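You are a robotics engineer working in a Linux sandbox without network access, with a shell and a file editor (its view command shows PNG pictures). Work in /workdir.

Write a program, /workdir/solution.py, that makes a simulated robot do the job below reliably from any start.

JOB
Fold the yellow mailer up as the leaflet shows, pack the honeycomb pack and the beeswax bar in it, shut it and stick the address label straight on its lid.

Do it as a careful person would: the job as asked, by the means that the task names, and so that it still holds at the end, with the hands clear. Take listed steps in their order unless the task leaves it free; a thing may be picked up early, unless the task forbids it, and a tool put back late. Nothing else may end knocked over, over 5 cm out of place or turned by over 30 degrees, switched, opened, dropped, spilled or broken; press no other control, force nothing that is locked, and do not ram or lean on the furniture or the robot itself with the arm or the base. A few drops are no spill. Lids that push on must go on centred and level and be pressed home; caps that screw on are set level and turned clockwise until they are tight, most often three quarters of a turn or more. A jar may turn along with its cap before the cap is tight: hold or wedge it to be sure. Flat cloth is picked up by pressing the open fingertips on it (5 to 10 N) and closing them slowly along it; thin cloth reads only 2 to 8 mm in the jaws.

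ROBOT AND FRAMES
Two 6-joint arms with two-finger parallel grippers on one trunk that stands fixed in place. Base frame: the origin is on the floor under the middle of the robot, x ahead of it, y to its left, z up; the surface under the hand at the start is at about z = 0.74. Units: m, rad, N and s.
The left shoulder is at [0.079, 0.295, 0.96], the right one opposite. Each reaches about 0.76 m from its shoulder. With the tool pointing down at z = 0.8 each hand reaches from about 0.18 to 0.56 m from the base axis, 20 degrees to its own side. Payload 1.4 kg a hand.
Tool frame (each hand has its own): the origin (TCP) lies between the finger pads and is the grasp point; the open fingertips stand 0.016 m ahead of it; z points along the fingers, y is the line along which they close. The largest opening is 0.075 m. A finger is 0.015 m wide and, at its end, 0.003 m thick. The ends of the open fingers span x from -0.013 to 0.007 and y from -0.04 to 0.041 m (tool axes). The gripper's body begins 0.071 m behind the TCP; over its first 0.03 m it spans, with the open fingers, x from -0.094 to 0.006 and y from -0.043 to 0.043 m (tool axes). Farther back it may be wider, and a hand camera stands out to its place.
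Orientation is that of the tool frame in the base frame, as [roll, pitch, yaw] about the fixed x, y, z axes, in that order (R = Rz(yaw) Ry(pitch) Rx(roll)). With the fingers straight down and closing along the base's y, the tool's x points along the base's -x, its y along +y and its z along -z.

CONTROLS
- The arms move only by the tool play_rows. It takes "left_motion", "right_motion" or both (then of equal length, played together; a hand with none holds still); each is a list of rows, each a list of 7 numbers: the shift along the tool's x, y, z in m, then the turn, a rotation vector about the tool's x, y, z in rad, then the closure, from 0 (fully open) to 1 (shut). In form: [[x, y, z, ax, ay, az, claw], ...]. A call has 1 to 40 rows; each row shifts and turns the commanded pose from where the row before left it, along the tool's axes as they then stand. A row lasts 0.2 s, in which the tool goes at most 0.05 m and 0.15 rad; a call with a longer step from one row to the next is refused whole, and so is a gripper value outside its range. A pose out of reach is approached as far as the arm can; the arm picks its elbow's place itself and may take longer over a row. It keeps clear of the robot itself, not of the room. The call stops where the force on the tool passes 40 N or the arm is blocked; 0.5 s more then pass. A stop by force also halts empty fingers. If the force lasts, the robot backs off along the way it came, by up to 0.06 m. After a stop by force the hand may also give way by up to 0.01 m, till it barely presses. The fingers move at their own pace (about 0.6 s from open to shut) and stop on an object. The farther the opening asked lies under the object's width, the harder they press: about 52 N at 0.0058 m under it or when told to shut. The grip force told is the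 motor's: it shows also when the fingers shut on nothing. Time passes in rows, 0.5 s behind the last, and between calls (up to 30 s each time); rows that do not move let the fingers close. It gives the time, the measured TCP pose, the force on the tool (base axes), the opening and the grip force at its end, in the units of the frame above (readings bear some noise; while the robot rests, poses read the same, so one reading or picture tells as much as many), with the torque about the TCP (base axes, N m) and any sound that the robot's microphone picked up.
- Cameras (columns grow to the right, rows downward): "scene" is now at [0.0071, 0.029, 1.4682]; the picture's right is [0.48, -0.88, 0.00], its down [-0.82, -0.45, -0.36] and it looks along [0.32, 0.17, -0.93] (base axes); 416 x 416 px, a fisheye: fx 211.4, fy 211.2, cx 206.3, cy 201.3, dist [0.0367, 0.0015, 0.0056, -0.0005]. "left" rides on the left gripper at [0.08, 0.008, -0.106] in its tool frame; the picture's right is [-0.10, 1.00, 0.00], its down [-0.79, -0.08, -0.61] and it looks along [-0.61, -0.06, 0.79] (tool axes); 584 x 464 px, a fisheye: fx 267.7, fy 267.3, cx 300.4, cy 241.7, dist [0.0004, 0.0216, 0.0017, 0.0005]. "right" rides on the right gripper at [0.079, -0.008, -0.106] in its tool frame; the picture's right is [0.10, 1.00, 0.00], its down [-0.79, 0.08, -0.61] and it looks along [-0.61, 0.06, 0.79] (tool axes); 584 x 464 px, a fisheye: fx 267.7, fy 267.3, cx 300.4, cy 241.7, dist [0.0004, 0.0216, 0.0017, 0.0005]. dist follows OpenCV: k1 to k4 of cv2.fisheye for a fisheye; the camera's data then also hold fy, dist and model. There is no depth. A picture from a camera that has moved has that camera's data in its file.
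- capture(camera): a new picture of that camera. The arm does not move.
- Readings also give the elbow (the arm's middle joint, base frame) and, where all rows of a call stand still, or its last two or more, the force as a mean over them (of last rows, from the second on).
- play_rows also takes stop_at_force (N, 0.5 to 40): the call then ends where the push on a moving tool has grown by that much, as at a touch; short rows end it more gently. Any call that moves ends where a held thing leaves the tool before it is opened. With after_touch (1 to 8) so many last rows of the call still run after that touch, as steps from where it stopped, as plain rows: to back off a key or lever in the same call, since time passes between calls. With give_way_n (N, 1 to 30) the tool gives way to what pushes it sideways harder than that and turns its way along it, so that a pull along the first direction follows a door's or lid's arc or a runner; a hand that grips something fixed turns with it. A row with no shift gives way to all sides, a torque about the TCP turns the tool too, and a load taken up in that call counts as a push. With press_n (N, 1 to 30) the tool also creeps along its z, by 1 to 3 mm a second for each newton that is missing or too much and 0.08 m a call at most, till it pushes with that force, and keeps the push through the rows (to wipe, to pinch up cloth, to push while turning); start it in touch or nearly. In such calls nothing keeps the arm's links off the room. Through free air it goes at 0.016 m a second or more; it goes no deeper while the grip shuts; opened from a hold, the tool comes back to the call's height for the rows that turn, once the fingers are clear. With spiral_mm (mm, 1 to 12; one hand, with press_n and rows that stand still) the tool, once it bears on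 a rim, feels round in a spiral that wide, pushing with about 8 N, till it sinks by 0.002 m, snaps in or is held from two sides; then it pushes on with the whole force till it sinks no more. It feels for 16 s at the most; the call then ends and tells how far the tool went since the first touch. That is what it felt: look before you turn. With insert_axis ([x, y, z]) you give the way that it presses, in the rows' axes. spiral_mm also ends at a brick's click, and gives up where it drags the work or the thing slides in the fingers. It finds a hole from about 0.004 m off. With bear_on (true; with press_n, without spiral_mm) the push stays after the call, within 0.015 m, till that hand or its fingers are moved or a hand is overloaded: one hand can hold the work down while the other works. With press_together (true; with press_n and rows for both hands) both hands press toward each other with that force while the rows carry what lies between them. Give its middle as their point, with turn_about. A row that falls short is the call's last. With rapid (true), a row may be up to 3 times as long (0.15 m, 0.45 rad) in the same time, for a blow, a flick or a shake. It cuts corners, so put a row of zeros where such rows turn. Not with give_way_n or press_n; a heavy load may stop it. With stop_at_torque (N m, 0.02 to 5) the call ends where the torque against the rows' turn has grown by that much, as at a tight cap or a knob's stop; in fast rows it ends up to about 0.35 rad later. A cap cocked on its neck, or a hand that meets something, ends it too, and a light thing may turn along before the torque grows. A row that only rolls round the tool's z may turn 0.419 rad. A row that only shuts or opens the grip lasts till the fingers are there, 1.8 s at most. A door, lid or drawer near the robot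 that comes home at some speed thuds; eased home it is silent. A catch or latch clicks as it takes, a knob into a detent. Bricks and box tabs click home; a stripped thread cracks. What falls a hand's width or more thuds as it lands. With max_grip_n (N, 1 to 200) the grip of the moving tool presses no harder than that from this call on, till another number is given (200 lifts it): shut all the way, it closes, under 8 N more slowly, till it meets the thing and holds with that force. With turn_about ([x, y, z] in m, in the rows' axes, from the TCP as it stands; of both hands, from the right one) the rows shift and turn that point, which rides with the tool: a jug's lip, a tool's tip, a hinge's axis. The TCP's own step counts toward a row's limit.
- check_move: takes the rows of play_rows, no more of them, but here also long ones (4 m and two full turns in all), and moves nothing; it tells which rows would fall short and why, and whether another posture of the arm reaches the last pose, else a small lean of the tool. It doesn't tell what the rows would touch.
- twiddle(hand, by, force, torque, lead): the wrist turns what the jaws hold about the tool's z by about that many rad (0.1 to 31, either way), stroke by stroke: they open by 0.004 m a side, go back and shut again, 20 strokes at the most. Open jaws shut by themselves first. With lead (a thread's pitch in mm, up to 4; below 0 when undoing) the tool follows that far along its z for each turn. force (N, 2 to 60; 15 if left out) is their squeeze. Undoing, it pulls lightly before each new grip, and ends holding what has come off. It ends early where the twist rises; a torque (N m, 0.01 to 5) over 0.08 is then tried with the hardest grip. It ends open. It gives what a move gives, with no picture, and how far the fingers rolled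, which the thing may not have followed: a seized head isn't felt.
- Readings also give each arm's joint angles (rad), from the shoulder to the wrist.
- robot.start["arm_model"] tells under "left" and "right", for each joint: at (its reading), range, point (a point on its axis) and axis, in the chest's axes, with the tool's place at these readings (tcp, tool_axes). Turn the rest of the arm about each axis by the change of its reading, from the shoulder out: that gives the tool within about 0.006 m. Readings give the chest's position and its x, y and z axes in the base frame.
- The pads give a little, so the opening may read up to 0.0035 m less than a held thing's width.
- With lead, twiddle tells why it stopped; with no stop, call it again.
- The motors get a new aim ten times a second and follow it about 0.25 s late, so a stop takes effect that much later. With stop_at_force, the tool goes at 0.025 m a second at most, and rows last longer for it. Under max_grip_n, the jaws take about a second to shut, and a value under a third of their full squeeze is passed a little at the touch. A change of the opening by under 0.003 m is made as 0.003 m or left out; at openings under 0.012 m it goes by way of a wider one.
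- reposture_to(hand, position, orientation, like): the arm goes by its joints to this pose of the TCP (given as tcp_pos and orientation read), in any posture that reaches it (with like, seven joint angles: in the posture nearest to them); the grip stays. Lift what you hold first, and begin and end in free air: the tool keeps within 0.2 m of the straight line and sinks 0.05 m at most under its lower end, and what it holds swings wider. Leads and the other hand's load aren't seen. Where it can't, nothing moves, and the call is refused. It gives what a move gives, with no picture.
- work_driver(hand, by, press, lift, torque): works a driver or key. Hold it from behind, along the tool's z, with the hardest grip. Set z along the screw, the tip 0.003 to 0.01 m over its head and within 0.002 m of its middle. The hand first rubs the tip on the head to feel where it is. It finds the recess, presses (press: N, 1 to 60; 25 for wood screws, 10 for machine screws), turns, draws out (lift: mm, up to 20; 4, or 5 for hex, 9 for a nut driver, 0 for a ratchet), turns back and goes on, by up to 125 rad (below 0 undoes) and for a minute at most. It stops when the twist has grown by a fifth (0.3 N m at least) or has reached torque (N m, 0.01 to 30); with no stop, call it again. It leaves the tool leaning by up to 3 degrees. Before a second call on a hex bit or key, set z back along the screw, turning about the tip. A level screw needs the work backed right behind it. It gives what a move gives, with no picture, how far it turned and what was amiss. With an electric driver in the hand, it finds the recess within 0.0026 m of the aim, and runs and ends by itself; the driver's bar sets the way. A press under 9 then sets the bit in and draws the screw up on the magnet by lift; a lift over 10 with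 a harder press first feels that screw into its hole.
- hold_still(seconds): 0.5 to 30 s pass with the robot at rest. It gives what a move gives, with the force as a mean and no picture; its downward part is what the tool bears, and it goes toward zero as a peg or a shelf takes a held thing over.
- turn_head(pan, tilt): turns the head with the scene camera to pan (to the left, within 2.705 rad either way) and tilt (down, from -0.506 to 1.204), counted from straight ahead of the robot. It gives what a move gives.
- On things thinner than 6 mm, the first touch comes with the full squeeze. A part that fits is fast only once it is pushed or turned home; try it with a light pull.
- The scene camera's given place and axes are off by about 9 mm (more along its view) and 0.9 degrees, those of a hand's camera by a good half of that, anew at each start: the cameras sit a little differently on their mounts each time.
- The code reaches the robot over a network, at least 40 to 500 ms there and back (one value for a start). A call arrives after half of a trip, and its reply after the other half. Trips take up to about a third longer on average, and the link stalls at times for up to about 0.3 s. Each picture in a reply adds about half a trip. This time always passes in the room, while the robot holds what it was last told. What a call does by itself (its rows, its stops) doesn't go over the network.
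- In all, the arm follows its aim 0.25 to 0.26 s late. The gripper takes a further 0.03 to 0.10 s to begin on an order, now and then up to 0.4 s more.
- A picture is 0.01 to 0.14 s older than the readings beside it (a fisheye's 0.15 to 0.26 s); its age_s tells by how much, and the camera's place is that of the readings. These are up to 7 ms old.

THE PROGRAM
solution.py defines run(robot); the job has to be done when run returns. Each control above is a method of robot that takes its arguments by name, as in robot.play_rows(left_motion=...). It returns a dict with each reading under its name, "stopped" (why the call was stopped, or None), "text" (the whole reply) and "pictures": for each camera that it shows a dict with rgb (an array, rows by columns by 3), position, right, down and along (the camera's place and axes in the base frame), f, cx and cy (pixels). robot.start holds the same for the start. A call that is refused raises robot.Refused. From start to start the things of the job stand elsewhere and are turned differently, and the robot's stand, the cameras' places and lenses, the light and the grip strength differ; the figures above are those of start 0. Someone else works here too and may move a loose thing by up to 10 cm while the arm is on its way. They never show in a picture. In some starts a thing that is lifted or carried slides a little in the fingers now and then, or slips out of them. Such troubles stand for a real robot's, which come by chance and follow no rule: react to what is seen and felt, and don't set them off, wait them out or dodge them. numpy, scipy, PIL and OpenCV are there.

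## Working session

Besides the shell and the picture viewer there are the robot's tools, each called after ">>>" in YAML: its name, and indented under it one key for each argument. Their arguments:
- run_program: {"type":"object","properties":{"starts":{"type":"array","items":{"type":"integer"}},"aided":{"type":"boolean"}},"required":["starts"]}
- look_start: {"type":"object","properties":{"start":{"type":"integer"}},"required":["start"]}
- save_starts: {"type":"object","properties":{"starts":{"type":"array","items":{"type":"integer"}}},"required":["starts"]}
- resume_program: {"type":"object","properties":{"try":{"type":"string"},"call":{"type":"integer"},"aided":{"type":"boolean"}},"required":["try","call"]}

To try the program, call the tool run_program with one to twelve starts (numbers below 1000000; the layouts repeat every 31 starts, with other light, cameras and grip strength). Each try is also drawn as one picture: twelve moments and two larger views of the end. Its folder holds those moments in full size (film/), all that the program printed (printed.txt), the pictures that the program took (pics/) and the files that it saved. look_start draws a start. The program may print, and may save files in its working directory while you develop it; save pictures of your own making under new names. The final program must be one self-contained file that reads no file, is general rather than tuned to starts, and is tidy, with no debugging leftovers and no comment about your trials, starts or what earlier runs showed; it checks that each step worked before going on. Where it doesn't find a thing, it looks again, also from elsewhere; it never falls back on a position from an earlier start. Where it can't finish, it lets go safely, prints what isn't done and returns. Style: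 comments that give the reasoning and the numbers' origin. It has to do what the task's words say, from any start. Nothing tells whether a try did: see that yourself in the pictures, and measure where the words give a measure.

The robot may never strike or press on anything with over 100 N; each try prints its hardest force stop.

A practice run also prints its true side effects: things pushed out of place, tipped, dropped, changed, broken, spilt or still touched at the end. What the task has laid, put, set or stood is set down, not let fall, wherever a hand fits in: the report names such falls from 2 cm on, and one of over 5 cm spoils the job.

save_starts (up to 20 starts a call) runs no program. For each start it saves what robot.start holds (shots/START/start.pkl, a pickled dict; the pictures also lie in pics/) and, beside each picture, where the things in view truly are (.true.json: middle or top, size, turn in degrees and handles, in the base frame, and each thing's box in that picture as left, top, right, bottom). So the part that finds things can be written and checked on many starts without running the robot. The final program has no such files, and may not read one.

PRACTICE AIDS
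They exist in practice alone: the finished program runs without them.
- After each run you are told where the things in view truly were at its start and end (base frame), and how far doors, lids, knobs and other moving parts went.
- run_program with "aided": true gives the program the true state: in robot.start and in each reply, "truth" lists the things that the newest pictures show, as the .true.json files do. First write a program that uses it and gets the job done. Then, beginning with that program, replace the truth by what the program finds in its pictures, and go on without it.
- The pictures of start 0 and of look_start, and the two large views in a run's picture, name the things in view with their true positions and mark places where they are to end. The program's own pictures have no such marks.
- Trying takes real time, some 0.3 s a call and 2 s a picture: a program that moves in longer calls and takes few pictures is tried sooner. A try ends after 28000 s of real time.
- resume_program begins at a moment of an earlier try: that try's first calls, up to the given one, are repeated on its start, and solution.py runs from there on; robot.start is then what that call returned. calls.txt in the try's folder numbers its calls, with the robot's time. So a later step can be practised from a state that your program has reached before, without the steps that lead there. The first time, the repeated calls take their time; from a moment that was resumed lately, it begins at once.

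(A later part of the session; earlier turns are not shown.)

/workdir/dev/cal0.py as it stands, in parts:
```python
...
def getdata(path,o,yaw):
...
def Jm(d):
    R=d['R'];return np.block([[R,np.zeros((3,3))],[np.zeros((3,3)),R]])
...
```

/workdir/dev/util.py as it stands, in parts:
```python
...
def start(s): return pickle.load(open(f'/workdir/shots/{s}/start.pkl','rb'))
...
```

View /workdir/v.png

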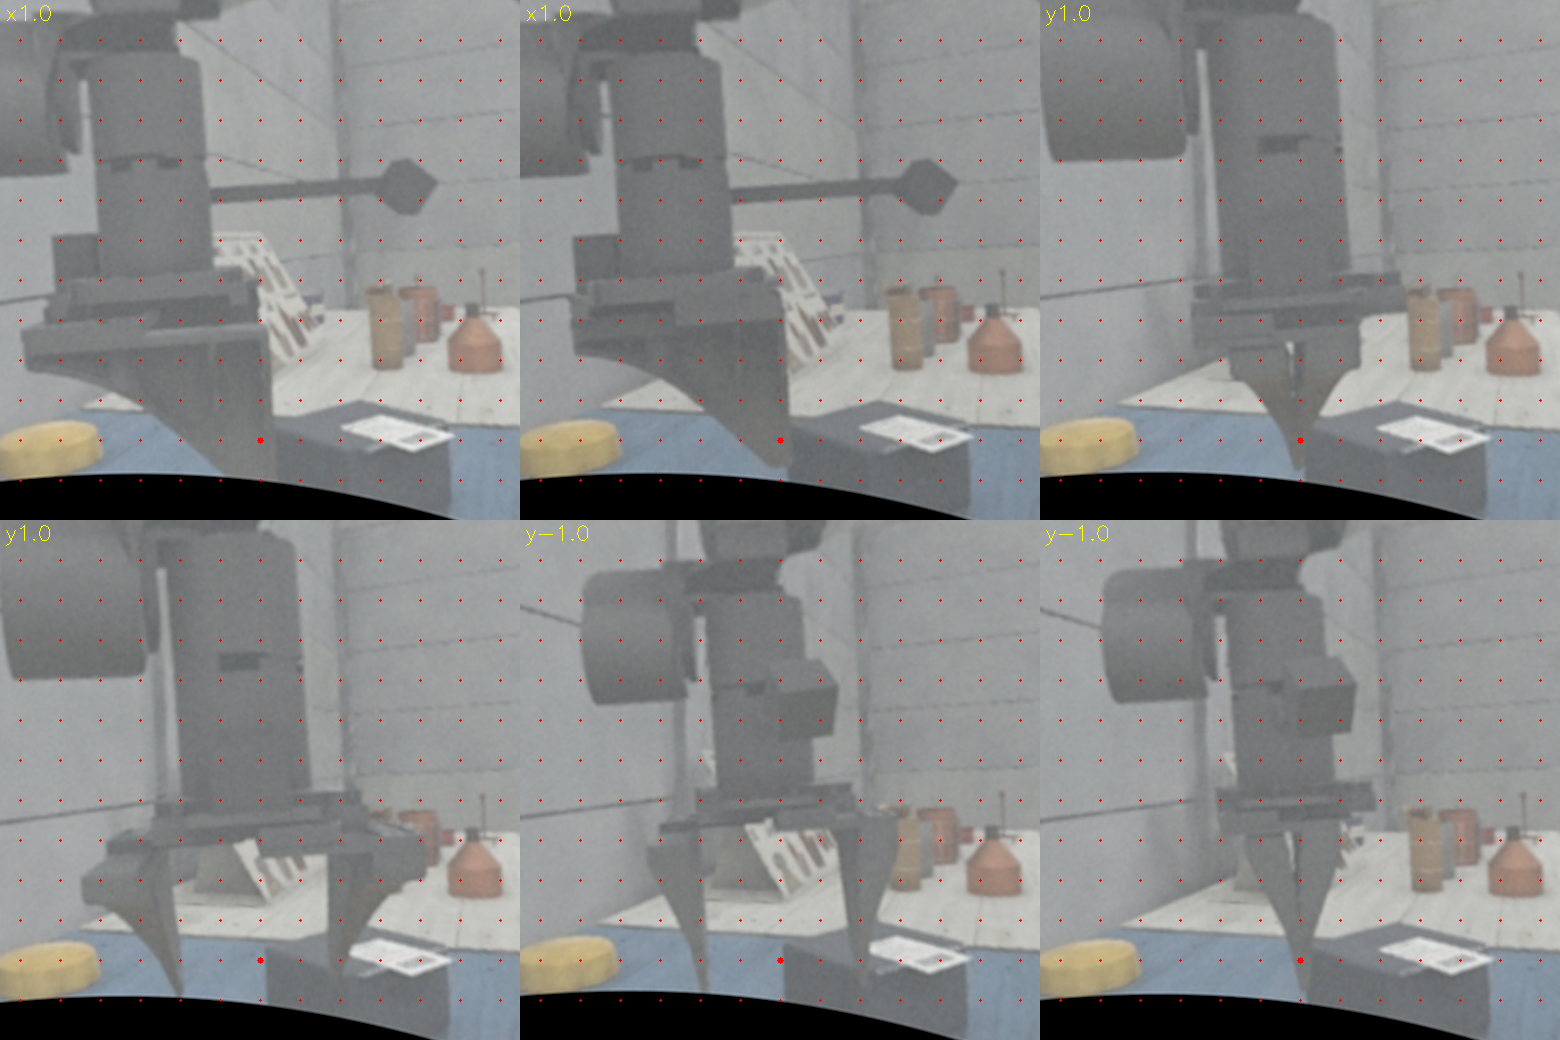

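```bash
cd /workdir/dev
cat > p_core.py <<'E'
import time

import cv2
import numpy as np
from scipy.ndimage import map_coordinates
from scipy.optimize import least_squares
from scipy.spatial.transform import Rotation

HANDS = ("left", "right")
TABLE = 0.74
UP = np.array([0.0, 0.0, 1.0])


def unit(v):
    v = np.asarray(v, float)
    return v / np.linalg.norm(v)


def rot(v):
    """Rotation matrix of a rotation vector (Rodrigues)."""
    return cv2.Rodrigues(np.asarray(v, float))[0]


def rotvec(R):
    return Rotation.from_matrix(R).as_rotvec()


def rx(deg):
    return rot([np.radians(deg), 0, 0])


def ry(deg):
    return rot([0, np.radians(deg), 0])


def rz(deg):
    return rot([0, 0, np.radians(deg)])


def cross(a, b):
    return np.array([a[1] * b[2] - a[2] * b[1], a[2] * b[0] - a[0] * b[2], a[0] * b[1] - a[1] * b[0]])


DOWN = np.diag([-1.0, 1.0, -1.0])
TIP = np.array([0.0, 0.0, 0.016])
JOINTS = [0, 1, 3, 4, 5, 6]


class Arm:
    """One arm's kinematics, as read and as it truly stands."""

    def __init__(self, name, start):
        m = start["arm_model"][name]
        self.name = name
        chest = np.array(start["chest position"])
        self.at = np.array(m["at"])[JOINTS]
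        self.range = np.array(m["range"])[JOINTS]
        self.point = np.array(m["point"])[JOINTS] + chest
        self.axis = np.array([unit(m["axis"][j]) for j in JOINTS])
        self.tcp = np.array(m["tcp"]) + chest
        self.tool = Rotation.from_matrix(np.array(m["tool_axes"]).T).as_matrix()
        # errors: 6 joint offsets, foot turn and shift, camera mount turn and shift
        self.err = np.zeros(18)
        self.claw = 0.0
        self.read(start)
        self.sync()

    def read(self, reply):
        n = self.name
        self.q = np.array(reply[n + "_joint angles"])[JOINTS]
        self.p = np.array(reply[n + "_tcp_pos"])
        self.R = Rotation.from_euler("xyz", reply[n + "_orientation"]).as_matrix()
        self.force = np.array(reply.get(n + "_mean force", reply[n + "_wrist_force"]))
        self.width = reply[n + "_grip_width"]

    def sync(self):
        self.cmd = (self.p, self.R)
        self.goal = self.pose()
        self.q_goal = self.q

    def chain(self, q):
        R, t = np.eye(3), np.zeros(3)
        axes, points = [], []
        for j in range(6):
            a, p = R @ self.axis[j], R @ self.point[j] + t
            axes.append(a)
            points.append(p)
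            Q = rot(a * (q[j] - self.at[j]))
            R, t = Q @ R, Q @ (t - p) + p
        return R @ self.tcp + t, R @ self.tool, np.array(axes), np.array(points)

    def true_chain(self, q, err=None):
        err = self.err if err is None else err
        p, R, axes, points = self.chain(q + err[:6])
        F, foot = rot(err[6:9]), self.point[0]
        return F @ (p - foot) + foot + err[9:12], F @ R, axes @ F.T, (points - foot) @ F.T + foot + err[9:12]

    def exact_q(self):
        """Joint angles refined by the pose reading, which has more digits."""
        p, R, axes, points = self.chain(self.q)
        J = np.vstack([np.cross(axes, p - points).T, axes.T * 0.1])
        e = np.r_[self.p - p, rotvec(self.R @ R.T) * 0.1]
        return self.q + np.linalg.solve(J.T @ J + 1e-4 * np.eye(6), J.T @ e)

    def pose(self):
        """True place of the shut fingertips and the tool's axes."""
        p, R = self.true_chain(self.exact_q())[:2]
        return p + R @ TIP, R

    def solve(self, tip, R, q):
        """Joint angles for a true pose, and how far they miss it."""
        p = tip - R @ TIP
        for _ in range(40):
            pq, Rq, axes, points = self.true_chain(q)
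            e = np.r_[p - pq, rotvec(R @ Rq.T) * 0.2]
            miss = np.linalg.norm(e)
            if miss < 2e-5:
                break
            J = np.vstack([np.cross(axes, pq - points).T, axes.T * 0.2])
            step = np.linalg.solve(J.T @ J + 1e-5 * np.eye(6), J.T @ e)
            step *= min(1.0, 0.4 / np.abs(step).max())
            new = np.clip(q + step, self.range[:, 0] + 0.01, self.range[:, 1] - 0.01)
            if np.abs(new - q).max() < 1e-5:
                break
            q = new
        return q, miss

    def row(self, tip, R, claw):
        self.q_goal, miss = self.solve(tip, R, self.q_goal)
        if miss > 0.002:
            print("out of reach", self.name, np.round(tip, 3), round(miss, 4), np.round(self.q_goal, 2))
        p, Rc = self.chain(self.q_goal)[:2]
        p0, R0 = self.cmd
        self.cmd, self.goal, self.claw = (p, Rc), (tip, R), claw
        return [float(v) for v in np.r_[R0.T @ (p - p0), rotvec(R0.T @ Rc), claw]]


def between(a, b, t):
    return a[0] + (b[0] - a[0]) * t, a[1] @ rot(rotvec(a[1].T @ b[1]) * t)


class Rig:
    def __init__(self, robot):
        self.robot = robot
        self.reply = robot.start
        self.arms = {h: Arm(h, robot.start) for h in HANDS}

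    def note(self, reply):
        self.reply = reply
        for arm in self.arms.values():
            arm.read(reply)
        return reply

    def move(self, paths, step=0.035, turn=0.12, rest=0, **options):
        """paths: {hand: [(tip, R) or (tip, R, claw), ...]}, equally long; straight lines between."""
        arms = [self.arms[h] for h in paths]
        rows = {h: [] for h in paths}
        for goals in zip(*paths.values()):
            starts = [a.goal for a in arms]
            n = 1
            for s, g in zip(starts, goals):
                n = max(n, np.linalg.norm(g[0] - s[0]) / step, np.linalg.norm(rotvec(s[1].T @ g[1])) / turn)
            n = int(np.ceil(n - 1e-6))
            for a, s, g in zip(arms, starts, goals):
                claw = g[2] if len(g) > 2 else a.claw
                rows[a.name] += [a.row(*between(s, g, (i + 1) / n), claw) for i in range(n)]
        for a in arms:
            rows[a.name] += [[0.0] * 6 + [float(a.claw)]] * rest
        for i in range(0, len(rows[arms[0].name]), 40):
            reply = self.note(self.robot.play_rows(**{h + "_motion": r[i:i + 40] for h, r in rows.items()}, **options))
            if "out of reach" in reply["text"]:
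                print([l for l in reply["text"].split("\n") if "out of reach" in l])
            if reply["stopped"]:
                print("stopped:", reply["stopped"])
                for a in arms:
                    a.sync()
                return False
        return True

    def go(self, hand, *path, **options):
        return self.move({hand: path}, **options)
E
cat > x_dev.py <<'E'

import pickle, os
np.set_printoptions(precision=1, suppress=True, linewidth=170)
SHORT={'front wall':'F','back wall':'B','lid':'lid','tuck flap':'tuck','left front ear':'LFe','right front ear':'RFe','left back ear':'LBe','right back ear':'RBe','left outer wall':'Lo','right outer wall':'Ro','left wall top':'Lt','right wall top':'Rt','left inner wall':'Li','right inner wall':'Ri','left lid wing':'Lw','right lid wing':'Rw'}
def angles(reply):
    o=[]
    for t in sorted(reply.get('truth',[]),key=lambda t:t['name']):
        if 'now' in t and abs(t['now'])>=0.5: o.append(f"{SHORT.get(t['name'][14:],t['name'])}={t['now']:.0f}")
        if t['name']=='yellow mailer': o.append(f"M={t['centre']} {t['yaw']} t{t['tilt']}")
    return ' '.join(o)
class Frame:
    def __init__(s,x,y,yaw): s.o=np.array([x,y,TABLE]); s.R=rz(yaw)
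    def p(s,*mm): return s.o+s.R@np.array(mm,float)/1000
    def inv(s,p): return s.R.T@(p-s.o)*1000
def show(g,M,tag,hands=HANDS):
    o=[tag]
    for h in hands:
        a=g.arms[h]; o.append(f"{h[0]}: at{M.inv(a.pose()[0])} lag{M.R.T@(a.pose()[0]-a.goal[0])*1000} F{M.R.T@a.force}")
    print(*o,angles(g.reply))
E
cat > cal1.py <<'E'
from cal0 import *
D=getdata('/workdir/runs/006_start23/log.pkl',np.array([0.359,-0.012,0.7428]),-89.3)
out={}
for h in D:
    A=[];b=[]
    S=np.r_[[0.03]*6,.02,.02,.02,.003,.003,.003,.01,.01,.01,.004,.004,.004]
    for d in D[h]:
        cols=[J(d),np.array([np.r_[e,np.cross(e,d['cam']-d['ax'][0][1])] for e in np.eye(3)]+list(np.eye(6)[3:])).T,Jm(d)]
        W=np.array([1/.002]*3+[1/.0007]*3)
        A.append(np.hstack(cols)*S*W[:,None]);b.append(d['x']*W)
    A=np.vstack(A);b=np.concatenate(b)
    out[h]=np.round(np.linalg.solve(A.T@A+np.eye(18),A.T@b)*S,5).tolist()
print('CAL23=',out)
E
python3 cal1.py >> x_dev.py; tail -1 x_dev.py
cat > mk.sh <<'E'
#!/bin/bash
cd /workdir/dev; cat "$@" > ../solution.py; python3 -m py_compile ../solution.py
E
chmod +x mk.sh
cat > e.py <<'E'
def run(robot):
    g=Rig(robot)
    for h in HANDS: g.arms[h].err=np.array(CAL23[h]); g.arms[h].sync()
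    M=Frame(0.359,-0.012,-89.3)
    robot.turn_head(pan=0,tilt=1.0)
    RR=rz(60)@ry(-20)@DOWN
    RL=rz(-90)@ry(-30)@DOWN
    g.move({'left':[(M.p(-235,0,40),RL,1)],'right':[(M.p(40,0,40),RR,1)]})
    robot.capture(camera='scene')
    for z in (10,7,5,3,1,-1,-3,-6,-9):
        g.move({'left':[(M.p(-235,0,max(z,-4)),RL,1)],'right':[(M.p(40,0,z),RR,1)]},step=0.01,rest=2)
        show(g,M,f'z{z}')
    for x in (-228,-224,-221,-218,-215):
        g.go('left',(M.p(x,0,-2),RL),step=0.003,rest=2); show(g,M,f'x{x}')
    robot.capture(camera='left')
    for a in (4,8,12,18,25,35,45):
        r=np.radians(a)
        g.go('left',(M.p(-163-52*np.cos(r),0,-2+55*np.sin(r)),RL),step=0.003,rest=2); show(g,M,f'a{a}')
    robot.capture(camera='left');robot.capture(camera='scene')
    g.go('left',(M.p(-250,0,45),RL),step=0.01,rest=2); show(g,M,f'off')
    g.note(robot.hold_still(seconds=3)); show(g,M,'later')
E
./mk.sh p_core.py x_dev.py e.py
```

```text
CAL23= {'left': [-0.00859, -0.00335, 0.0029, -0.00616, -0.035, -0.03432, 0.01141, -0.00484, 0.00382, -0.00326, -0.00169, -0.0, -0.01266, -0.0008, 0.00595, 0.0024, -0.00246, 0.00248], 'right': [0.00056, 0.00233, 0.00771, 0.01328, -0.00236, -0.02443, -0.01015, -0.00852, 0.00025, 0.00671, 0.00073, 0.00116, -0.00323, -0.00493, -0.00214, 0.00082, -0.00023, -0.00127]}
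```

>>> run_program:
  starts: [23]
  aided: true

```text
start 23: the program ran to its end; ended at 44 s after 29 calls; force stops 0; side effects: hp mailer is still touched; picture: runs/008_start23/film.png
truly, at the start (base frame, m): yellow mailer middle [0.359, -0.012, 0.741], turned -89.0 degrees; honeycomb pack middle [0.346, 0.441, 0.753], turned -119.0 degrees; yellow mailer inside top [0.363, -0.011, 0.743], turned -89.0 degrees; beeswax bar middle [0.333, 0.31, 0.75], turned 158.0 degrees; address label middle [0.385, -0.329, 0.815], turned -125.0 degrees; yellow mailer right outer wall middle [0.36, -0.139, 0.741], turned to -0.0 degrees (shut 90.0, open 0.0); yellow mailer right front ear middle [0.274, -0.133, 0.741], turned to -0.0 degrees (shut 90.0, open 0.0); yellow mailer right wall top middle [0.361, -0.171, 0.741], turned to 0.0 degrees (shut 90.0, open 0.0); yellow mailer front wall middle [0.271, -0.012, 0.741], turned to 0.0 degrees (shut 90.0, open 0.0); yellow mailer right inner wall middle [0.361, -0.203, 0.741], turned to 0.0 degrees (shut 90.0, open 0.0); yellow mailer right back ear middle [0.447, -0.132, 0.741], turned to 0.0 degrees (shut 90.0, open 0.0); yellow mailer back wall middle [0.447, -0.011, 0.741], turned to -0.0 degrees (shut 90.0, open 0.0); yellow mailer left inner wall middle [0.357, 0.18, 0.741], turned to 0.0 degrees (shut 90.0, open 0.0); yellow mailer left front ear middle [0.271, 0.109, 0.741], turned to -0.0 degrees (shut 90.0, open 0.0); yellow mailer left outer wall middle [0.358, 0.116, 0.741], turned to -0.0 degrees (shut 90.0, open 0.0); yellow mailer right lid wing middle [0.536, -0.118, 0.741], turned to 0.0 degrees (shut 90.0, open 0.0)
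truly, at the end (base frame, m): yellow mailer middle [0.36, -0.011, 0.741], turned -89.0 degrees; honeycomb pack middle [0.346, 0.441, 0.753], turned -119.0 degrees; yellow mailer inside top [0.364, -0.011, 0.743], turned -89.0 degrees; beeswax bar middle [0.333, 0.31, 0.75], turned 158.0 degrees; yellow mailer right outer wall middle [0.361, -0.139, 0.741], turned to 0.0 degrees (shut 90.0, open 0.0); yellow mailer left inner wall middle [0.357, 0.18, 0.742], turned to -0.0 degrees (shut 90.0, open 0.0); yellow mailer front wall middle [0.272, -0.012, 0.742], turned to 0.0 degrees (shut 90.0, open 0.0); yellow mailer back wall middle [0.448, -0.01, 0.741], turned to 0.0 degrees (shut 90.0, open 0.0); yellow mailer left wall top middle [0.358, 0.149, 0.742], turned to -0.0 degrees (shut 90.0, open 0.0); yellow mailer right front ear middle [0.274, -0.133, 0.742], turned to 0.0 degrees (shut 90.0, open 0.0); yellow mailer right wall top middle [0.361, -0.171, 0.742], turned to -0.0 degrees (shut 90.0, open 0.0); yellow mailer right back ear middle [0.448, -0.131, 0.742], turned to 0.0 degrees (shut 90.0, open 0.0); yellow mailer left outer wall middle [0.358, 0.116, 0.741], turned to 0.0 degrees (shut 90.0, open 0.0); yellow mailer right inner wall middle [0.362, -0.203, 0.742], turned to -0.0 degrees (shut 90.0, open 0.0); yellow mailer left back ear middle [0.445, 0.111, 0.742], turned to 0.0 degrees (shut 90.0, open 0.0); yellow mailer left front ear middle [0.272, 0.109, 0.742], turned to 0.0 degrees (shut 90.0, open 0.0)
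truly, parts that move: yellow mailer right outer wall turns from 90 (shut) to 0 (open) degrees: -0 at the start, -0 to -0 on the way, 0 at the end; yellow mailer right front ear turns from 90 (shut) to 0 (open) degrees: -0 at the start, -0 to -0 on the way, 0 at the end; yellow mailer right wall top turns from 90 (shut) to 0 (open) degrees: 0 at the start, 0 to 0 on the way, -0 at the end; yellow mailer front wall turns from 90 (shut) to 0 (open) degrees: 0 at the start, 0 to 0 on the way, 0 at the end; yellow mailer right inner wall turns from 90 (shut) to 0 (open) degrees: 0 at the start, 0 to 0 on the way, -0 at the end; yellow mailer right back ear turns from 90 (shut) to 0 (open) degrees: 0 at the start, 0 to 0 on the way, 0 at the end; yellow mailer back wall turns from 90 (shut) to 0 (open) degrees: -0 at the start, -0 to -0 on the way, 0 at the end; yellow mailer left inner wall turns from 90 (shut) to 0 (open) degrees: 0 at the start, 0 to 0 on the way, -0 at the end
0 t0
z-9 l: at[-234.9   -1.9    1.9] lag[ 0.1 -1.9  5.9] F[-5.7 -3.2 27.4] r: at[42.7 -1.6 -0.4] lag[ 2.7 -1.6  8.6] F[ 4.7 -4.8 31.3] M=[0.359, -0.011, 0.741] -89.0 t0
x-228 l: at[-234.    -1.6    2.1] lag[-6.  -1.6  4.1] F[-8.7 -0.6 21.9] r: at[42.7 -1.7 -0.4] lag[ 2.7 -1.7  8.6] F[ 4.1 -4.4 30.5] M=[0.359, -0.011, 0.741] -89.0 t0
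x-224 l: at[-233.6   -1.8    1.9] lag[-9.6 -1.8  3.9] F[-10.3  -1.4  24.5] r: at[42.7 -1.7 -0.4] lag[ 2.7 -1.7  8.6] F[ 4.  -4.4 30.5] M=[0.359, -0.011, 0.741] -89.0 t0
x-221 l: at[-233.3   -1.9    1.7] lag[-12.3  -1.9   3.7] F[-11.2  -1.9  26.9] r: at[42.6 -1.7 -0.4] lag[ 2.6 -1.7  8.6] F[ 4.6 -4.4 30.1] M=[0.359, -0.011, 0.741] -89.0 t0
x-218 l: at[-232.8   -2.1    1.5] lag[-14.8  -2.1   3.5] F[-11.7  -1.8  28.4] r: at[42.6 -1.7 -0.4] lag[ 2.6 -1.7  8.6] F[ 3.7 -4.7 30.2] M=[0.359, -0.011, 0.741] -89.0 t0
x-215 l: at[-232.6   -2.4    0.9] lag[-17.6  -2.4   2.9] F[-12.6  -1.4  29.7] r: at[42.6 -1.7 -0.4] lag[ 2.6 -1.7  8.6] F[ 4.  -4.2 30.5] M=[0.359, -0.011, 0.741] -89.0 t0
a4 l: at[-232.9   -1.5    2.3] lag[-18.   -1.5   0.5] F[-10.9   0.5  18. ] r: at[42.6 -1.7 -0.4] lag[ 2.6 -1.7  8.6] F[ 4.3 -4.6 31.1] M=[0.359, -0.011, 0.741] -89.0 t0
a8 l: at[-216.4   -1.2    5.6] lag[-1.9 -1.2 -0.1] F[-1.2 -0.8  1.7] r: at[42.5 -2.  -0.4] lag[ 2.5 -2.   8.6] F[ 4.5 -4.9 31. ] M=[0.359, -0.011, 0.741] -89.0 t0
a12 l: at[-215.4    0.     8.1] lag[-1.5  0.  -1.4] F[-0.3  0.4 -2.2] r: at[42.5 -2.  -0.4] lag[ 2.5 -2.   8.6] F[ 4.5 -4.6 30.4] M=[0.359, -0.011, 0.741] -89.0 t0
a18 l: at[-213.8    1.    13.5] lag[-1.4  1.  -1.5] F[-0.3  0.4 -2.4] r: at[42.4 -2.  -0.4] lag[ 2.4 -2.   8.6] F[ 4.3 -4.6 30.6] M=[0.359, -0.011, 0.741] -89.0 t0
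a25 l: at[-211.8    1.    19.3] lag[-1.7  1.  -1.9] F[-0.5  0.1 -2.2] r: at[42.4 -2.  -0.4] lag[ 2.4 -2.   8.6] F[ 4.1 -4.7 30.4] M=[0.359, -0.011, 0.741] -89.0 t0
a35 l: at[-207.2    0.7   27.8] lag[-1.6  0.7 -1.8] F[-0.6  0.5 -2.1] r: at[42.4 -1.9 -0.4] lag[ 2.4 -1.9  8.6] F[ 4.2 -4.9 30.8] M=[0.359, -0.011, 0.741] -89.0 t0
a45 l: at[-200.6    1.    35.9] lag[-0.9  1.  -1. ] F[-0.6  1.  -2.1] r: at[42.3 -1.9 -0.3] lag[ 2.3 -1.9  8.7] F[ 4.2 -4.6 30.8] M=[0.359, -0.011, 0.741] -89.0 t0
off l: at[-250.4    0.2   43. ] lag[-0.4  0.2 -2. ] F[ 0.6  1.9 -2. ] r: at[42.2 -1.9 -0.3] lag[ 2.2 -1.9  8.7] F[ 4.6 -4.8 30.5] M=[0.36, -0.011, 0.741] -89.0 t0
later l: at[-250.5    0.2   43.1] lag[-0.5  0.2 -1.9] F[ 0.3  1.4 -1.4] r: at[42.1 -1.9 -0.3] lag[ 2.1 -1.9  8.7] F[ 4.3 -4.6 30.5] M=[0.36, -0.011, 0.741] -89.0 t0
```

```bash
cd /workdir; cat $(ls -d runs/*|tail -1)/printed.txt
```

```text
z10 l: at[-236.     0.5   10.6] lag[-1.   0.5  0.6] F[ 0.3 -0.   1.9] r: at[41.5 -0.9 10.6] lag[ 1.5 -0.9  0.6] F[0.1 0.4 1.5] M=[0.359, -0.012, 0.741] -89.0 t0
z7 l: at[-236.5   -0.6    6.8] lag[-1.5 -0.6 -0.2] F[ 0.4 -1.2  1.6] r: at[41.1 -0.7  7.7] lag[ 1.1 -0.7  0.7] F[ 0.8 -0.8  1.6] M=[0.359, -0.012, 0.741] -89.0 t0
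z5 l: at[-236.6   -0.7    5.4] lag[-1.6 -0.7  0.4] F[0.4 0.2 1.6] r: at[40.9 -0.2  5.8] lag[ 0.9 -0.2  0.8] F[-0.   0.4  1.8] M=[0.359, -0.012, 0.741] -89.0 t0
z3 l: at[-236.6   -0.9    3.3] lag[-1.6 -0.9  0.3] F[ 0.3 -3.1  5.4] r: at[41.  -0.3  4.8] lag[ 1.  -0.3  1.8] F[ 2.3 -2.5  5.6] M=[0.359, -0.012, 0.741] -89.0 t0
z1 l: at[-235.1   -1.7    3.1] lag[-0.1 -1.7  2.1] F[-1.4 -3.3 12. ] r: at[41.2 -0.5  4.4] lag[ 1.2 -0.5  3.4] F[ 3.2 -3.4 10.5] M=[0.359, -0.012, 0.741] -89.0 t0
z-1 l: at[-235.    -1.8    2.8] lag[ 0.  -1.8  3.8] F[-1.8 -2.8 15.2] r: at[41.5 -0.5  3.9] lag[ 1.5 -0.5  4.9] F[ 3.5 -3.9 14.5] M=[0.359, -0.012, 0.741] -89.0 t0
z-3 l: at[-235.1   -1.9    2.3] lag[-0.1 -1.9  5.3] F[-4.5 -3.6 22.9] r: at[41.9 -0.2  3.1] lag[ 1.9 -0.2  6.1] F[ 4.1 -4.2 20.5] M=[0.359, -0.012, 0.741] -89.0 t0
z-6 l: at[-235.    -1.9    1.9] lag[ 0.  -1.9  5.9] F[-5.6 -3.2 27.2] r: at[41.8 -0.5  2.1] lag[ 1.8 -0.5  8.1] F[ 4.9 -5.5 27.6] M=[0.359, -0.011, 0.741] -89.0 t0
z-9 l: at[-234.9   -1.9    1.9] lag[ 0.1 -1.9  5.9] F[-5.7 -3.2 27.4] r: at[42.7 -1.6 -0.4] lag[ 2.7 -1.6  8.6] F[ 4.7 -4.8 31.3] M=[0.359, -0.011, 0.741] -89.0 t0
x-228 l: at[-234.    -1.6    2.1] lag[-6.  -1.6  4.1] F[-8.7 -0.6 21.9] r: at[42.7 -1.7 -0.4] lag[ 2.7 -1.7  8.6] F[ 4.1 -4.4 30.5] M=[0.359, -0.011, 0.741] -89.0 t0
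x-224 l: at[-233.6   -1.8    1.9] lag[-9.6 -1.8  3.9] F[-10.3  -1.4  24.5] r: at[42.7 -1.7 -0.4] lag[ 2.7 -1.7  8.6] F[ 4.  -4.4 30.5] M=[0.359, -0.011, 0.741] -89.0 t0
x-221 l: at[-233.3   -1.9    1.7] lag[-12.3  -1.9   3.7] F[-11.2  -1.9  26.9] r: at[42.6 -1.7 -0.4] lag[ 2.6 -1.7  8.6] F[ 4.6 -4.4 30.1] M=[0.359, -0.011, 0.741] -89.0 t0
x-218 l: at[-232.8   -2.1    1.5] lag[-14.8  -2.1   3.5] F[-11.7  -1.8  28.4] r: at[42.6 -1.7 -0.4] lag[ 2.6 -1.7  8.6] F[ 3.7 -4.7 30.2] M=[0.359, -0.011, 0.741] -89.0 t0
x-215 l: at[-232.6   -2.4    0.9] lag[-17.6  -2.4   2.9] F[-12.6  -1.4  29.7] r: at[42.6 -1.7 -0.4] lag[ 2.6 -1.7  8.6] F[ 4.  -4.2 30.5] M=[0.359, -0.011, 0.741] -89.0 t0
a4 l: at[-232.9   -1.5    2.3] lag[-18.   -1.5   0.5] F[-10.9   0.5  18. ] r: at[42.6 -1.7 -0.4] lag[ 2.6 -1.7  8.6] F[ 4.3 -4.6 31.1] M=[0.359, -0.011, 0.741] -89.0 t0
a8 l: at[-216.4   -1.2    5.6] lag[-1.9 -1.2 -0.1] F[-1.2 -0.8  1.7] r: at[42.5 -2.  -0.4] lag[ 2.5 -2.   8.6] F[ 4.5 -4.9 31. ] M=[0.359, -0.011, 0.741] -89.0 t0
a12 l: at[-215.4    0.     8.1] lag[-1.5  0.  -1.4] F[-0.3  0.4 -2.2] r: at[42.5 -2.  -0.4] lag[ 2.5 -2.   8.6] F[ 4.5 -4.6 30.4] M=[0.359, -0.011, 0.741] -89.0 t0
a18 l: at[-213.8    1.    13.5] lag[-1.4  1.  -1.5] F[-0.3  0.4 -2.4] r: at[42.4 -2.  -0.4] lag[ 2.4 -2.   8.6] F[ 4.3 -4.6 30.6] M=[0.359, -0.011, 0.741] -89.0 t0
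a25 l: at[-211.8    1.    19.3] lag[-1.7  1.  -1.9] F[-0.5  0.1 -2.2] r: at[42.4 -2.  -0.4] lag[ 2.4 -2.   8.6] F[ 4.1 -4.7 30.4] M=[0.359, -0.011, 0.741] -89.0 t0
a35 l: at[-207.2    0.7   27.8] lag[-1.6  0.7 -1.8] F[-0.6  0.5 -2.1] r: at[42.4 -1.9 -0.4] lag[ 2.4 -1.9  8.6] F[ 4.2 -4.9 30.8] M=[0.359, -0.011, 0.741] -89.0 t0
a45 l: at[-200.6    1.    35.9] lag[-0.9  1.  -1. ] F[-0.6  1.  -2.1] r: at[42.3 -1.9 -0.3] lag[ 2.3 -1.9  8.7] F[ 4.2 -4.6 30.8] M=[0.359, -0.011, 0.741] -89.0 t0
off l: at[-250.4    0.2   43. ] lag[-0.4  0.2 -2. ] F[ 0.6  1.9 -2. ] r: at[42.2 -1.9 -0.3] lag[ 2.2 -1.9  8.7] F[ 4.6 -4.8 30.5] M=[0.36, -0.011, 0.741] -89.0 t0
later l: at[-250.5    0.2   43.1] lag[-0.5  0.2 -1.9] F[ 0.3  1.4 -1.4] r: at[42.1 -1.9 -0.3] lag[ 2.1 -1.9  8.7] F[ 4.3 -4.6 30.5] M=[0.36, -0.011, 0.741] -89.0 t0
```

```bash
cd /workdir/dev
cat >> x_dev.py <<'E'

_log=open('log.txt','w')
def print(*a):
    _log.write(' '.join(str(x) for x in a)+'\n'); _log.flush()
def finger(p,R,side,claw=0.0):
    """pose of the mid tip that puts the inner tip edge of one finger at p"""
    return (p-R[:,1]*side*0.0375*(1-claw),R,claw)
def touch(g,h,f=4.0):
    a=g.arms[h]
    for i in range(30):
        if a.force[2]>=f: break
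        d=min(1.0,max(0.4,(f-a.force[2])/3))/1000
        g.go(h,(a.goal[0]-UP*d,a.goal[1]),rest=2)
def setup(robot):
    g=Rig(robot)
    for h in HANDS: g.arms[h].err=np.array(CAL23[h]); g.arms[h].sync()
    return g
E
cat > e.py <<'E'
def run(robot):
    t0=time.time()
    g=setup(robot)
    M=Frame(0.359,-0.012,-89.3)
    robot.turn_head(pan=0,tilt=1.0)
    RR=rz(60)@ry(-20)@DOWN
    g.move({'left':[finger(M.p(-228,0,40),DOWN,1)],'right':[(M.p(40,0,40),RR,1)]})
    robot.capture(camera='scene')
    g.go('right',(M.p(40,0,8),RR),rest=2); touch(g,'right',15)
    L=g.arms['left']
    for roll in (8,20,35,50):
        R=rx(-roll)@DOWN
        g.go('left',finger(M.p(-223,0,20),R,1),finger(M.p(-223,0,6),R,1),rest=2)
        touch(g,'left',4.0)
        z=M.inv(L.goal[0]+R[:,1]*0.0375)[2]
        print('roll',roll,'z',z); show(g,M,'touch',['left'])
        for x in (-218,-214,-210):
            g.go('left',finger(M.p(x,0,z),R,1),step=0.002,rest=2); show(g,M,f'x{x}',['left'])
        robot.capture(camera='left')
        for x,dz in ((-210,3),(-210,6),(-208,12),(-203,20)):
            g.go('left',finger(M.p(x,0,z+dz),R,1),step=0.002,rest=2); show(g,M,f'dz{dz}',['left'])
        robot.capture(camera='left')
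        g.go('left',finger(M.p(-235,0,22),R,1),step=0.01,rest=2); show(g,M,f'off',['left'])
    print(time.time()-t0)
E
./mk.sh p_core.py x_dev.py e.py; cat > /workdir/dev/last.sh <<'E'
ls -d /workdir/runs/*|sort -V|tail -${1:-1}
E
chmod +x last.sh
```

```text
(no output)
```

>>> run_program:
  starts: [23]
  aided: true

```text
start 23: the program ran to its end; ended at 129 s after 91 calls; force stops 0; side effects: hp mailer is still touched; picture: runs/009_start23/film.png
truly, at the start (base frame, m): yellow mailer middle [0.359, -0.012, 0.741], turned -89.0 degrees; honeycomb pack middle [0.346, 0.441, 0.753], turned -119.0 degrees; yellow mailer inside top [0.363, -0.011, 0.743], turned -89.0 degrees; beeswax bar middle [0.333, 0.31, 0.75], turned 158.0 degrees; address label middle [0.385, -0.329, 0.815], turned -125.0 degrees; yellow mailer right outer wall middle [0.36, -0.139, 0.741], turned to -0.0 degrees (shut 90.0, open 0.0); yellow mailer right front ear middle [0.274, -0.133, 0.741], turned to -0.0 degrees (shut 90.0, open 0.0); yellow mailer right wall top middle [0.361, -0.171, 0.741], turned to 0.0 degrees (shut 90.0, open 0.0); yellow mailer front wall middle [0.271, -0.012, 0.741], turned to 0.0 degrees (shut 90.0, open 0.0); yellow mailer right inner wall middle [0.361, -0.203, 0.741], turned to 0.0 degrees (shut 90.0, open 0.0); yellow mailer right back ear middle [0.447, -0.132, 0.741], turned to 0.0 degrees (shut 90.0, open 0.0); yellow mailer back wall middle [0.447, -0.011, 0.741], turned to -0.0 degrees (shut 90.0, open 0.0); yellow mailer left inner wall middle [0.357, 0.18, 0.741], turned to 0.0 degrees (shut 90.0, open 0.0); yellow mailer left front ear middle [0.271, 0.109, 0.741], turned to -0.0 degrees (shut 90.0, open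 0.0); yellow mailer left outer wall middle [0.358, 0.116, 0.741], turned to -0.0 degrees (shut 90.0, open 0.0); yellow mailer right lid wing middle [0.536, -0.118, 0.741], turned to 0.0 degrees (shut 90.0, open 0.0)
truly, at the end (base frame, m): yellow mailer middle [0.36, -0.011, 0.741], turned -89.0 degrees; honeycomb pack middle [0.346, 0.441, 0.753], turned -119.0 degrees; yellow mailer inside top [0.364, -0.011, 0.743], turned -89.0 degrees; beeswax bar middle [0.333, 0.31, 0.75], turned 158.0 degrees; yellow mailer left inner wall middle [0.358, 0.18, 0.743], turned to 1.2 degrees (shut 90.0, open 0.0); yellow mailer right outer wall middle [0.361, -0.139, 0.742], turned to 0.0 degrees (shut 90.0, open 0.0); yellow mailer left wall top middle [0.358, 0.149, 0.742], turned to 1.1 degrees (shut 90.0, open 0.0); yellow mailer front wall middle [0.272, -0.012, 0.742], turned to 0.0 degrees (shut 90.0, open 0.0); yellow mailer back wall middle [0.448, -0.01, 0.741], turned to 0.0 degrees (shut 90.0, open 0.0); yellow mailer left outer wall middle [0.358, 0.116, 0.742], turned to 0.4 degrees (shut 90.0, open 0.0); yellow mailer right front ear middle [0.274, -0.133, 0.742], turned to 0.0 degrees (shut 90.0, open 0.0); yellow mailer right wall top middle [0.362, -0.171, 0.742], turned to -0.0 degrees (shut 90.0, open 0.0); yellow mailer right back ear middle [0.448, -0.131, 0.742], turned to 0.0 degrees (shut 90.0, open 0.0); yellow mailer left back ear middle [0.445, 0.111, 0.742], turned to 0.0 degrees (shut 90.0, open 0.0); yellow mailer right inner wall middle [0.362, -0.203, 0.742], turned to -0.0 degrees (shut 90.0, open 0.0); yellow mailer left front ear middle [0.272, 0.109, 0.742], turned to 0.0 degrees (shut 90.0, open 0.0)
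truly, parts that move: yellow mailer right outer wall turns from 90 (shut) to 0 (open) degrees: -0 at the start, -0 to -0 on the way, 0 at the end; yellow mailer right front ear turns from 90 (shut) to 0 (open) degrees: -0 at the start, -0 to -0 on the way, 0 at the end; yellow mailer right wall top turns from 90 (shut) to 0 (open) degrees: 0 at the start, 0 to 0 on the way, -0 at the end; yellow mailer front wall turns from 90 (shut) to 0 (open) degrees: 0 at the start, 0 to 0 on the way, 0 at the end; yellow mailer right inner wall turns from 90 (shut) to 0 (open) degrees: 0 at the start, 0 to 0 on the way, -0 at the end; yellow mailer right back ear turns from 90 (shut) to 0 (open) degrees: 0 at the start, 0 to 0 on the way, 0 at the end; yellow mailer back wall turns from 90 (shut) to 0 (open) degrees: -0 at the start, -0 to -0 on the way, 0 at the end; yellow mailer left inner wall turns from 90 (shut) to 0 (open) degrees: 0 at the start, 0 to 3.4 on the way, 1.2 at the end
```

```bash
cd /workdir; cat $(dev/last.sh)/log.txt | sed 's/M=.*t0//'
```

```text
roll 8 z -1.723333333333188
touch l: at[-186.2   -0.1    5.6] lag[-0.3  0.4  2.1] F[ 0.2 -0.1  5. ] 
x-218 l: at[-184.1   -0.8    5.1] lag[-3.3 -0.3  1.7] F[-3.4 -2.2  5.3] 
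x-214 l: at[-183.2   -1.2    4.8] lag[-6.4 -0.7  1.3] F[-3.9 -2.6  4. ] 
x-210 l: at[-182.5   -1.5    4.2] lag[-9.6 -1.1  0.7] F[-4.5 -2.5  4.3] 
dz3 l: at[-179.9   -1.8    4.9] lag[-7.  -1.3 -1.6] F[-1.7  1.  -1.4] 
dz6 l: at[-179.7   -1.5    6.9] lag[-6.8 -1.  -2.6] F[-1.9  0.6 -2.6]  Lo=1
dz12 l: at[-179.    -1.7   13. ] lag[-8.1 -1.3 -2.5] F[-3.4  0.5 -2.4]  Li=1 Lo=3 Lt=1
dz20 l: at[-177.5   -2.    20.7] lag[-11.7  -1.5  -2.8] F[-4.7  0.9 -2.4]  Li=3 Lo=4 Lt=4
off l: at[-198.4   -0.6   26.2] lag[-0.5 -0.2 -1.1] F[ 1.5  3.1 -1.4]  Li=1 Lt=1
roll 20 z -0.14999999999998348
touch l: at[-187.5    0.    14.1] lag[0.2 0.5 1.4] F[-0.8 -0.5  4.1]  Li=1 Lt=1
x-218 l: at[-186.3   -0.6   14. ] lag[-3.5 -0.2  1.3] F[-3.2 -1.3  5. ]  Li=1 Lt=1
x-214 l: at[-185.6   -0.8   13.1] lag[-6.9 -0.4  0.5] F[-4.6 -1.8  5.4]  Li=1 Lt=1
x-210 l: at[-185.    -0.9   12.5] lag[-10.3  -0.5  -0.2] F[-6.  -1.7  7.7]  Li=1 Lt=1
dz3 l: at[-181.2   -1.3   13.8] lag[-6.4 -0.9 -1.9] F[-2.8 -0.1  0.7]  Li=1 Lt=1
dz6 l: at[-181.4   -1.2   15.3] lag[-6.7 -0.8 -3.4] F[-1.8  1.1 -2.4]  Li=1 Lt=1
dz12 l: at[-180.8   -1.1   21.4] lag[-8.  -0.7 -3.3] F[-4.   0.3 -2.3]  Li=1 Lo=3 Lt=1
dz20 l: at[-179.2   -1.    28.2] lag[-11.4  -0.6  -4.5] F[-4.8  0.6 -1.5]  Li=3 Lo=4 Lt=4
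off l: at[-200.5    0.2   33.7] lag[-0.8  0.6 -1.1] F[ 0.5  2.1 -1.1]  Li=1 Lt=1
roll 35 z 0.1300000000000745
touch l: at[-192.2   -0.8   23.6] lag[ 0.1 -0.4  1.9] F[-0.6  1.2  6. ]  Li=1 Lt=1
x-218 l: at[-190.6   -1.    23.3] lag[-3.3 -0.7  1.6] F[-6.6  1.2  9.3]  Li=1 Lt=1
x-214 l: at[-189.8   -1.1   22.9] lag[-6.5 -0.7  1.3] F[-8.4  1.8 11.1]  Li=1 Lt=1
x-210 l: at[-188.6   -1.2   21.9] lag[-9.3 -0.8  0.2] F[-11.   -0.8  15. ]  Li=1 Lt=1
dz3 l: at[-185.6   -1.3   22.9] lag[-6.3 -0.9 -1.8] F[-3.7  1.3  2.8]  Li=1 Lt=0
dz6 l: at[-185.4   -1.2   23.3] lag[-6.1 -0.8 -4.4] F[-4.   2.4 -1. ]  Li=1 Lt=0
dz12 l: at[-185.2   -1.3   28.4] lag[-7.9 -1.  -5.2] F[-4.3  0.4 -2.5]  Li=1 Lo=2 Lt=1
dz20 l: at[-183.5   -1.4   34.6] lag[-11.2  -1.   -7.1] F[-5.7 -0.5 -1.9]  Li=3 Lo=3 Lt=3
off l: at[-205.    -0.    42.1] lag[-0.7  0.4 -1.4] F[ 0.2 -0.5 -1.1]  Li=1 Lt=1
roll 50 z 0.760000000000316
touch l: at[-199.     0.3   32.3] lag[-0.1  0.6  2.8] F[-0.3 -1.1  4.3]  Li=1 Lt=1
x-218 l: at[-196.     0.6   32.1] lag[-2.1  0.9  2.6] F[-6.9  2.8  5.5]  Li=1 Lt=1
x-214 l: at[-192.7    0.7   31.7] lag[-2.8  1.   2.2] F[-8.2  2.6  6.4]  Li=1 Lt=1
x-210 l: at[-191.6    0.4   31.3] lag[-5.7  0.7  1.8] F[-13.1   3.5  10.6]  Li=1 Lt=1
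dz3 l: at[-191.5    0.4   31.5] lag[-5.6  0.7 -1. ] F[-10.4   3.4   6.3]  Li=1 Lt=1
dz6 l: at[-191.6    0.3   31.8] lag[-5.8  0.6 -3.6] F[-7.6  3.5  1. ]  Li=1 Lt=1
dz12 l: at[-191.3   -0.    33.8] lag[-7.4  0.3 -7.7] F[-5.6  0.1 -2.5]  Li=1 Lo=1 Lt=1
dz20 l: at[-189.7    0.    38.8] lag[-10.8   0.3 -10.7] F[-8.6  2.3 -1.6]  Li=2 Lo=2 Lt=2
off l: at[-212.1    0.5   49. ] lag[-1.2  0.8 -1.7] F[ 1.6 -2.7  1.1]  Li=1 Lt=1
219.73755431175232
```

```bash
cd /workdir/dev
cat > e.py <<'E'
def run(robot):
    t0=time.time()
    g=setup(robot)
    M=Frame(0.359,-0.012,-89.3)
    robot.turn_head(pan=0,tilt=1.0)
    RR=rz(-20)@rx(20)@DOWN
    g.move({'left':[finger(M.p(-141,188,40),DOWN,1)],'right':[(M.p(60,175,40),RR,1)]})
    robot.capture(camera='scene')
    g.go('right',(M.p(60,175,8),RR),rest=2); touch(g,'right',15)
    L=g.arms['left']
    R=rx(-20)@DOWN
    def arc(a,r,off=0):
        a=np.radians(a); return finger(M.p(-87-r*np.cos(a)-off*np.sin(a),188,1.3+r*np.sin(a)-off*np.cos(a)),R,1)
    g.go('left',finger(M.p(-141,188,20),R,1),finger(M.p(-141,188,4),R,1),rest=2)
    touch(g,'left',4.0)
    z=M.inv(L.goal[0]+R[:,1]*0.0375)[2]
    print('z',z); show(g,M,'touch',['left'])
    g.go('left',finger(M.p(-128,188,z),R,1),step=0.004,rest=2); show(g,M,'in',['left'])
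    robot.capture(camera='left')
    for a in (10,20,30,45):
        g.go('left',arc(a,41),step=0.004,rest=2); show(g,M,f'a{a}',['left'])
    robot.capture(camera='left')
    g.go('left',arc(45,60),arc(10,60),step=0.01,rest=2); show(g,M,'free',['left'])
    robot.capture(camera='left')
    for top in (60,90,120,150):
        g.go('left',arc(8,60),arc(10,36),*[arc(a,36,1.5) for a in range(20,top+1,10)],step=0.01,rest=2); show(g,M,f'top{top}',['left'])
        robot.capture(camera='left')
        g.go('left',*[arc(a,38,1.5) for a in range(top-10,20,-10)],arc(25,62),step=0.02); show(g,M,f'free',['left'])
        g.note(robot.hold_still(seconds=4)); show(g,M,f'later',['left'])
    g.note(robot.hold_still(seconds=20)); show(g,M,f'later',['left'])
    print(time.time()-t0)
E
./mk.sh p_core.py x_dev.py e.py
```

```text
(no output)
```

>>> run_program:
  starts: [23]
  aided: true

```text
start 23: the program ran to its end; ended at 126 s after 58 calls; force stops 0; side effects: hp mailer lid is still touched; picture: runs/010_start23/film.png
truly, at the start (base frame, m): yellow mailer middle [0.359, -0.012, 0.741], turned -89.0 degrees; honeycomb pack middle [0.346, 0.441, 0.753], turned -119.0 degrees; yellow mailer inside top [0.363, -0.011, 0.743], turned -89.0 degrees; beeswax bar middle [0.333, 0.31, 0.75], turned 158.0 degrees; address label middle [0.385, -0.329, 0.815], turned -125.0 degrees; yellow mailer right outer wall middle [0.36, -0.139, 0.741], turned to -0.0 degrees (shut 90.0, open 0.0); yellow mailer right front ear middle [0.274, -0.133, 0.741], turned to -0.0 degrees (shut 90.0, open 0.0); yellow mailer right wall top middle [0.361, -0.171, 0.741], turned to 0.0 degrees (shut 90.0, open 0.0); yellow mailer front wall middle [0.271, -0.012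, 0.741], turned to 0.0 degrees (shut 90.0, open 0.0); yellow mailer right inner wall middle [0.361, -0.203, 0.741], turned to 0.0 degrees (shut 90.0, open 0.0); yellow mailer right back ear middle [0.447, -0.132, 0.741], turned to 0.0 degrees (shut 90.0, open 0.0); yellow mailer back wall middle [0.447, -0.011, 0.741], turned to -0.0 degrees (shut 90.0, open 0.0); yellow mailer left inner wall middle [0.357, 0.18, 0.741], turned to 0.0 degrees (shut 90.0, open 0.0); yellow mailer left front ear middle [0.271, 0.109, 0.741], turned to -0.0 degrees (shut 90.0, open 0.0); yellow mailer left outer wall middle [0.358, 0.116, 0.741], turned to -0.0 degrees (shut 90.0, open 0.0); yellow mailer right lid wing middle [0.536, -0.118, 0.741], turned to 0.0 degrees (shut 90.0, open 0.0)
truly, at the end (base frame, m): yellow mailer middle [0.359, -0.011, 0.742], turned -89.0 degrees; honeycomb pack middle [0.346, 0.441, 0.753], turned -119.0 degrees; yellow mailer inside top [0.363, -0.011, 0.743], turned -89.0 degrees; beeswax bar middle [0.333, 0.31, 0.75], turned 158.0 degrees; address label middle [0.385, -0.329, 0.815], turned -125.0 degrees; yellow mailer right lid wing middle [0.536, -0.117, 0.742], turned to 0.2 degrees (shut 90.0, open 0.0); yellow mailer left lid wing middle [0.534, 0.1, 0.741], turned to 0.0 degrees (shut 90.0, open 0.0); yellow mailer lid middle [0.534, -0.009, 0.741], turned to 0.0 degrees (shut 90.0, open 0.0); yellow mailer left back ear middle [0.445, 0.111, 0.742], turned to -0.0 degrees (shut 90.0, open 0.0); yellow mailer right back ear middle [0.448, -0.131, 0.742], turned to 0.1 degrees (shut 90.0, open 0.0); yellow mailer back wall middle [0.448, -0.01, 0.741], turned to -0.0 degrees (shut 90.0, open 0.0); yellow mailer tuck flap middle [0.617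, -0.008, 0.742], turned to 0.1 degrees (shut 90.0, open 0.0); yellow mailer left outer wall middle [0.358, 0.117, 0.742], turned to -0.0 degrees (shut 90.0, open 0.0); yellow mailer right outer wall middle [0.361, -0.138, 0.741], turned to 0.0 degrees (shut 90.0, open 0.0); yellow mailer left wall top middle [0.358, 0.149, 0.742], turned to -0.0 degrees (shut 90.0, open 0.0); yellow mailer right wall top middle [0.361, -0.171, 0.741], turned to -0.0 degrees (shut 90.0, open 0.0)
truly, parts that move: yellow mailer right outer wall turns from 90 (shut) to 0 (open) degrees: -0 at the start, -0 to -0 on the way, 0 at the end; yellow mailer right front ear turns from 90 (shut) to 0 (open) degrees: -0 at the start, -0 to -0 on the way, -0 at the end; yellow mailer right wall top turns from 90 (shut) to 0 (open) degrees: 0 at the start, 0 to 0 on the way, -0 at the end; yellow mailer front wall turns from 90 (shut) to 0 (open) degrees: 0 at the start, 0 to 0 on the way, 0 at the end; yellow mailer right inner wall turns from 90 (shut) to 0 (open) degrees: 0 at the start, 0 to 0 on the way, 0 at the end; yellow mailer right back ear turns from 90 (shut) to 0 (open) degrees: 0 at the start, 0 to 0.1 on the way, 0.1 at the end; yellow mailer back wall turns from 90 (shut) to 0 (open) degrees: -0 at the start, -0 to -0 on the way, -0 at the end; yellow mailer left inner wall turns from 90 (shut) to 0 (open) degrees: 0 at the start, 0 to 0 on the way, -0 at the end
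```

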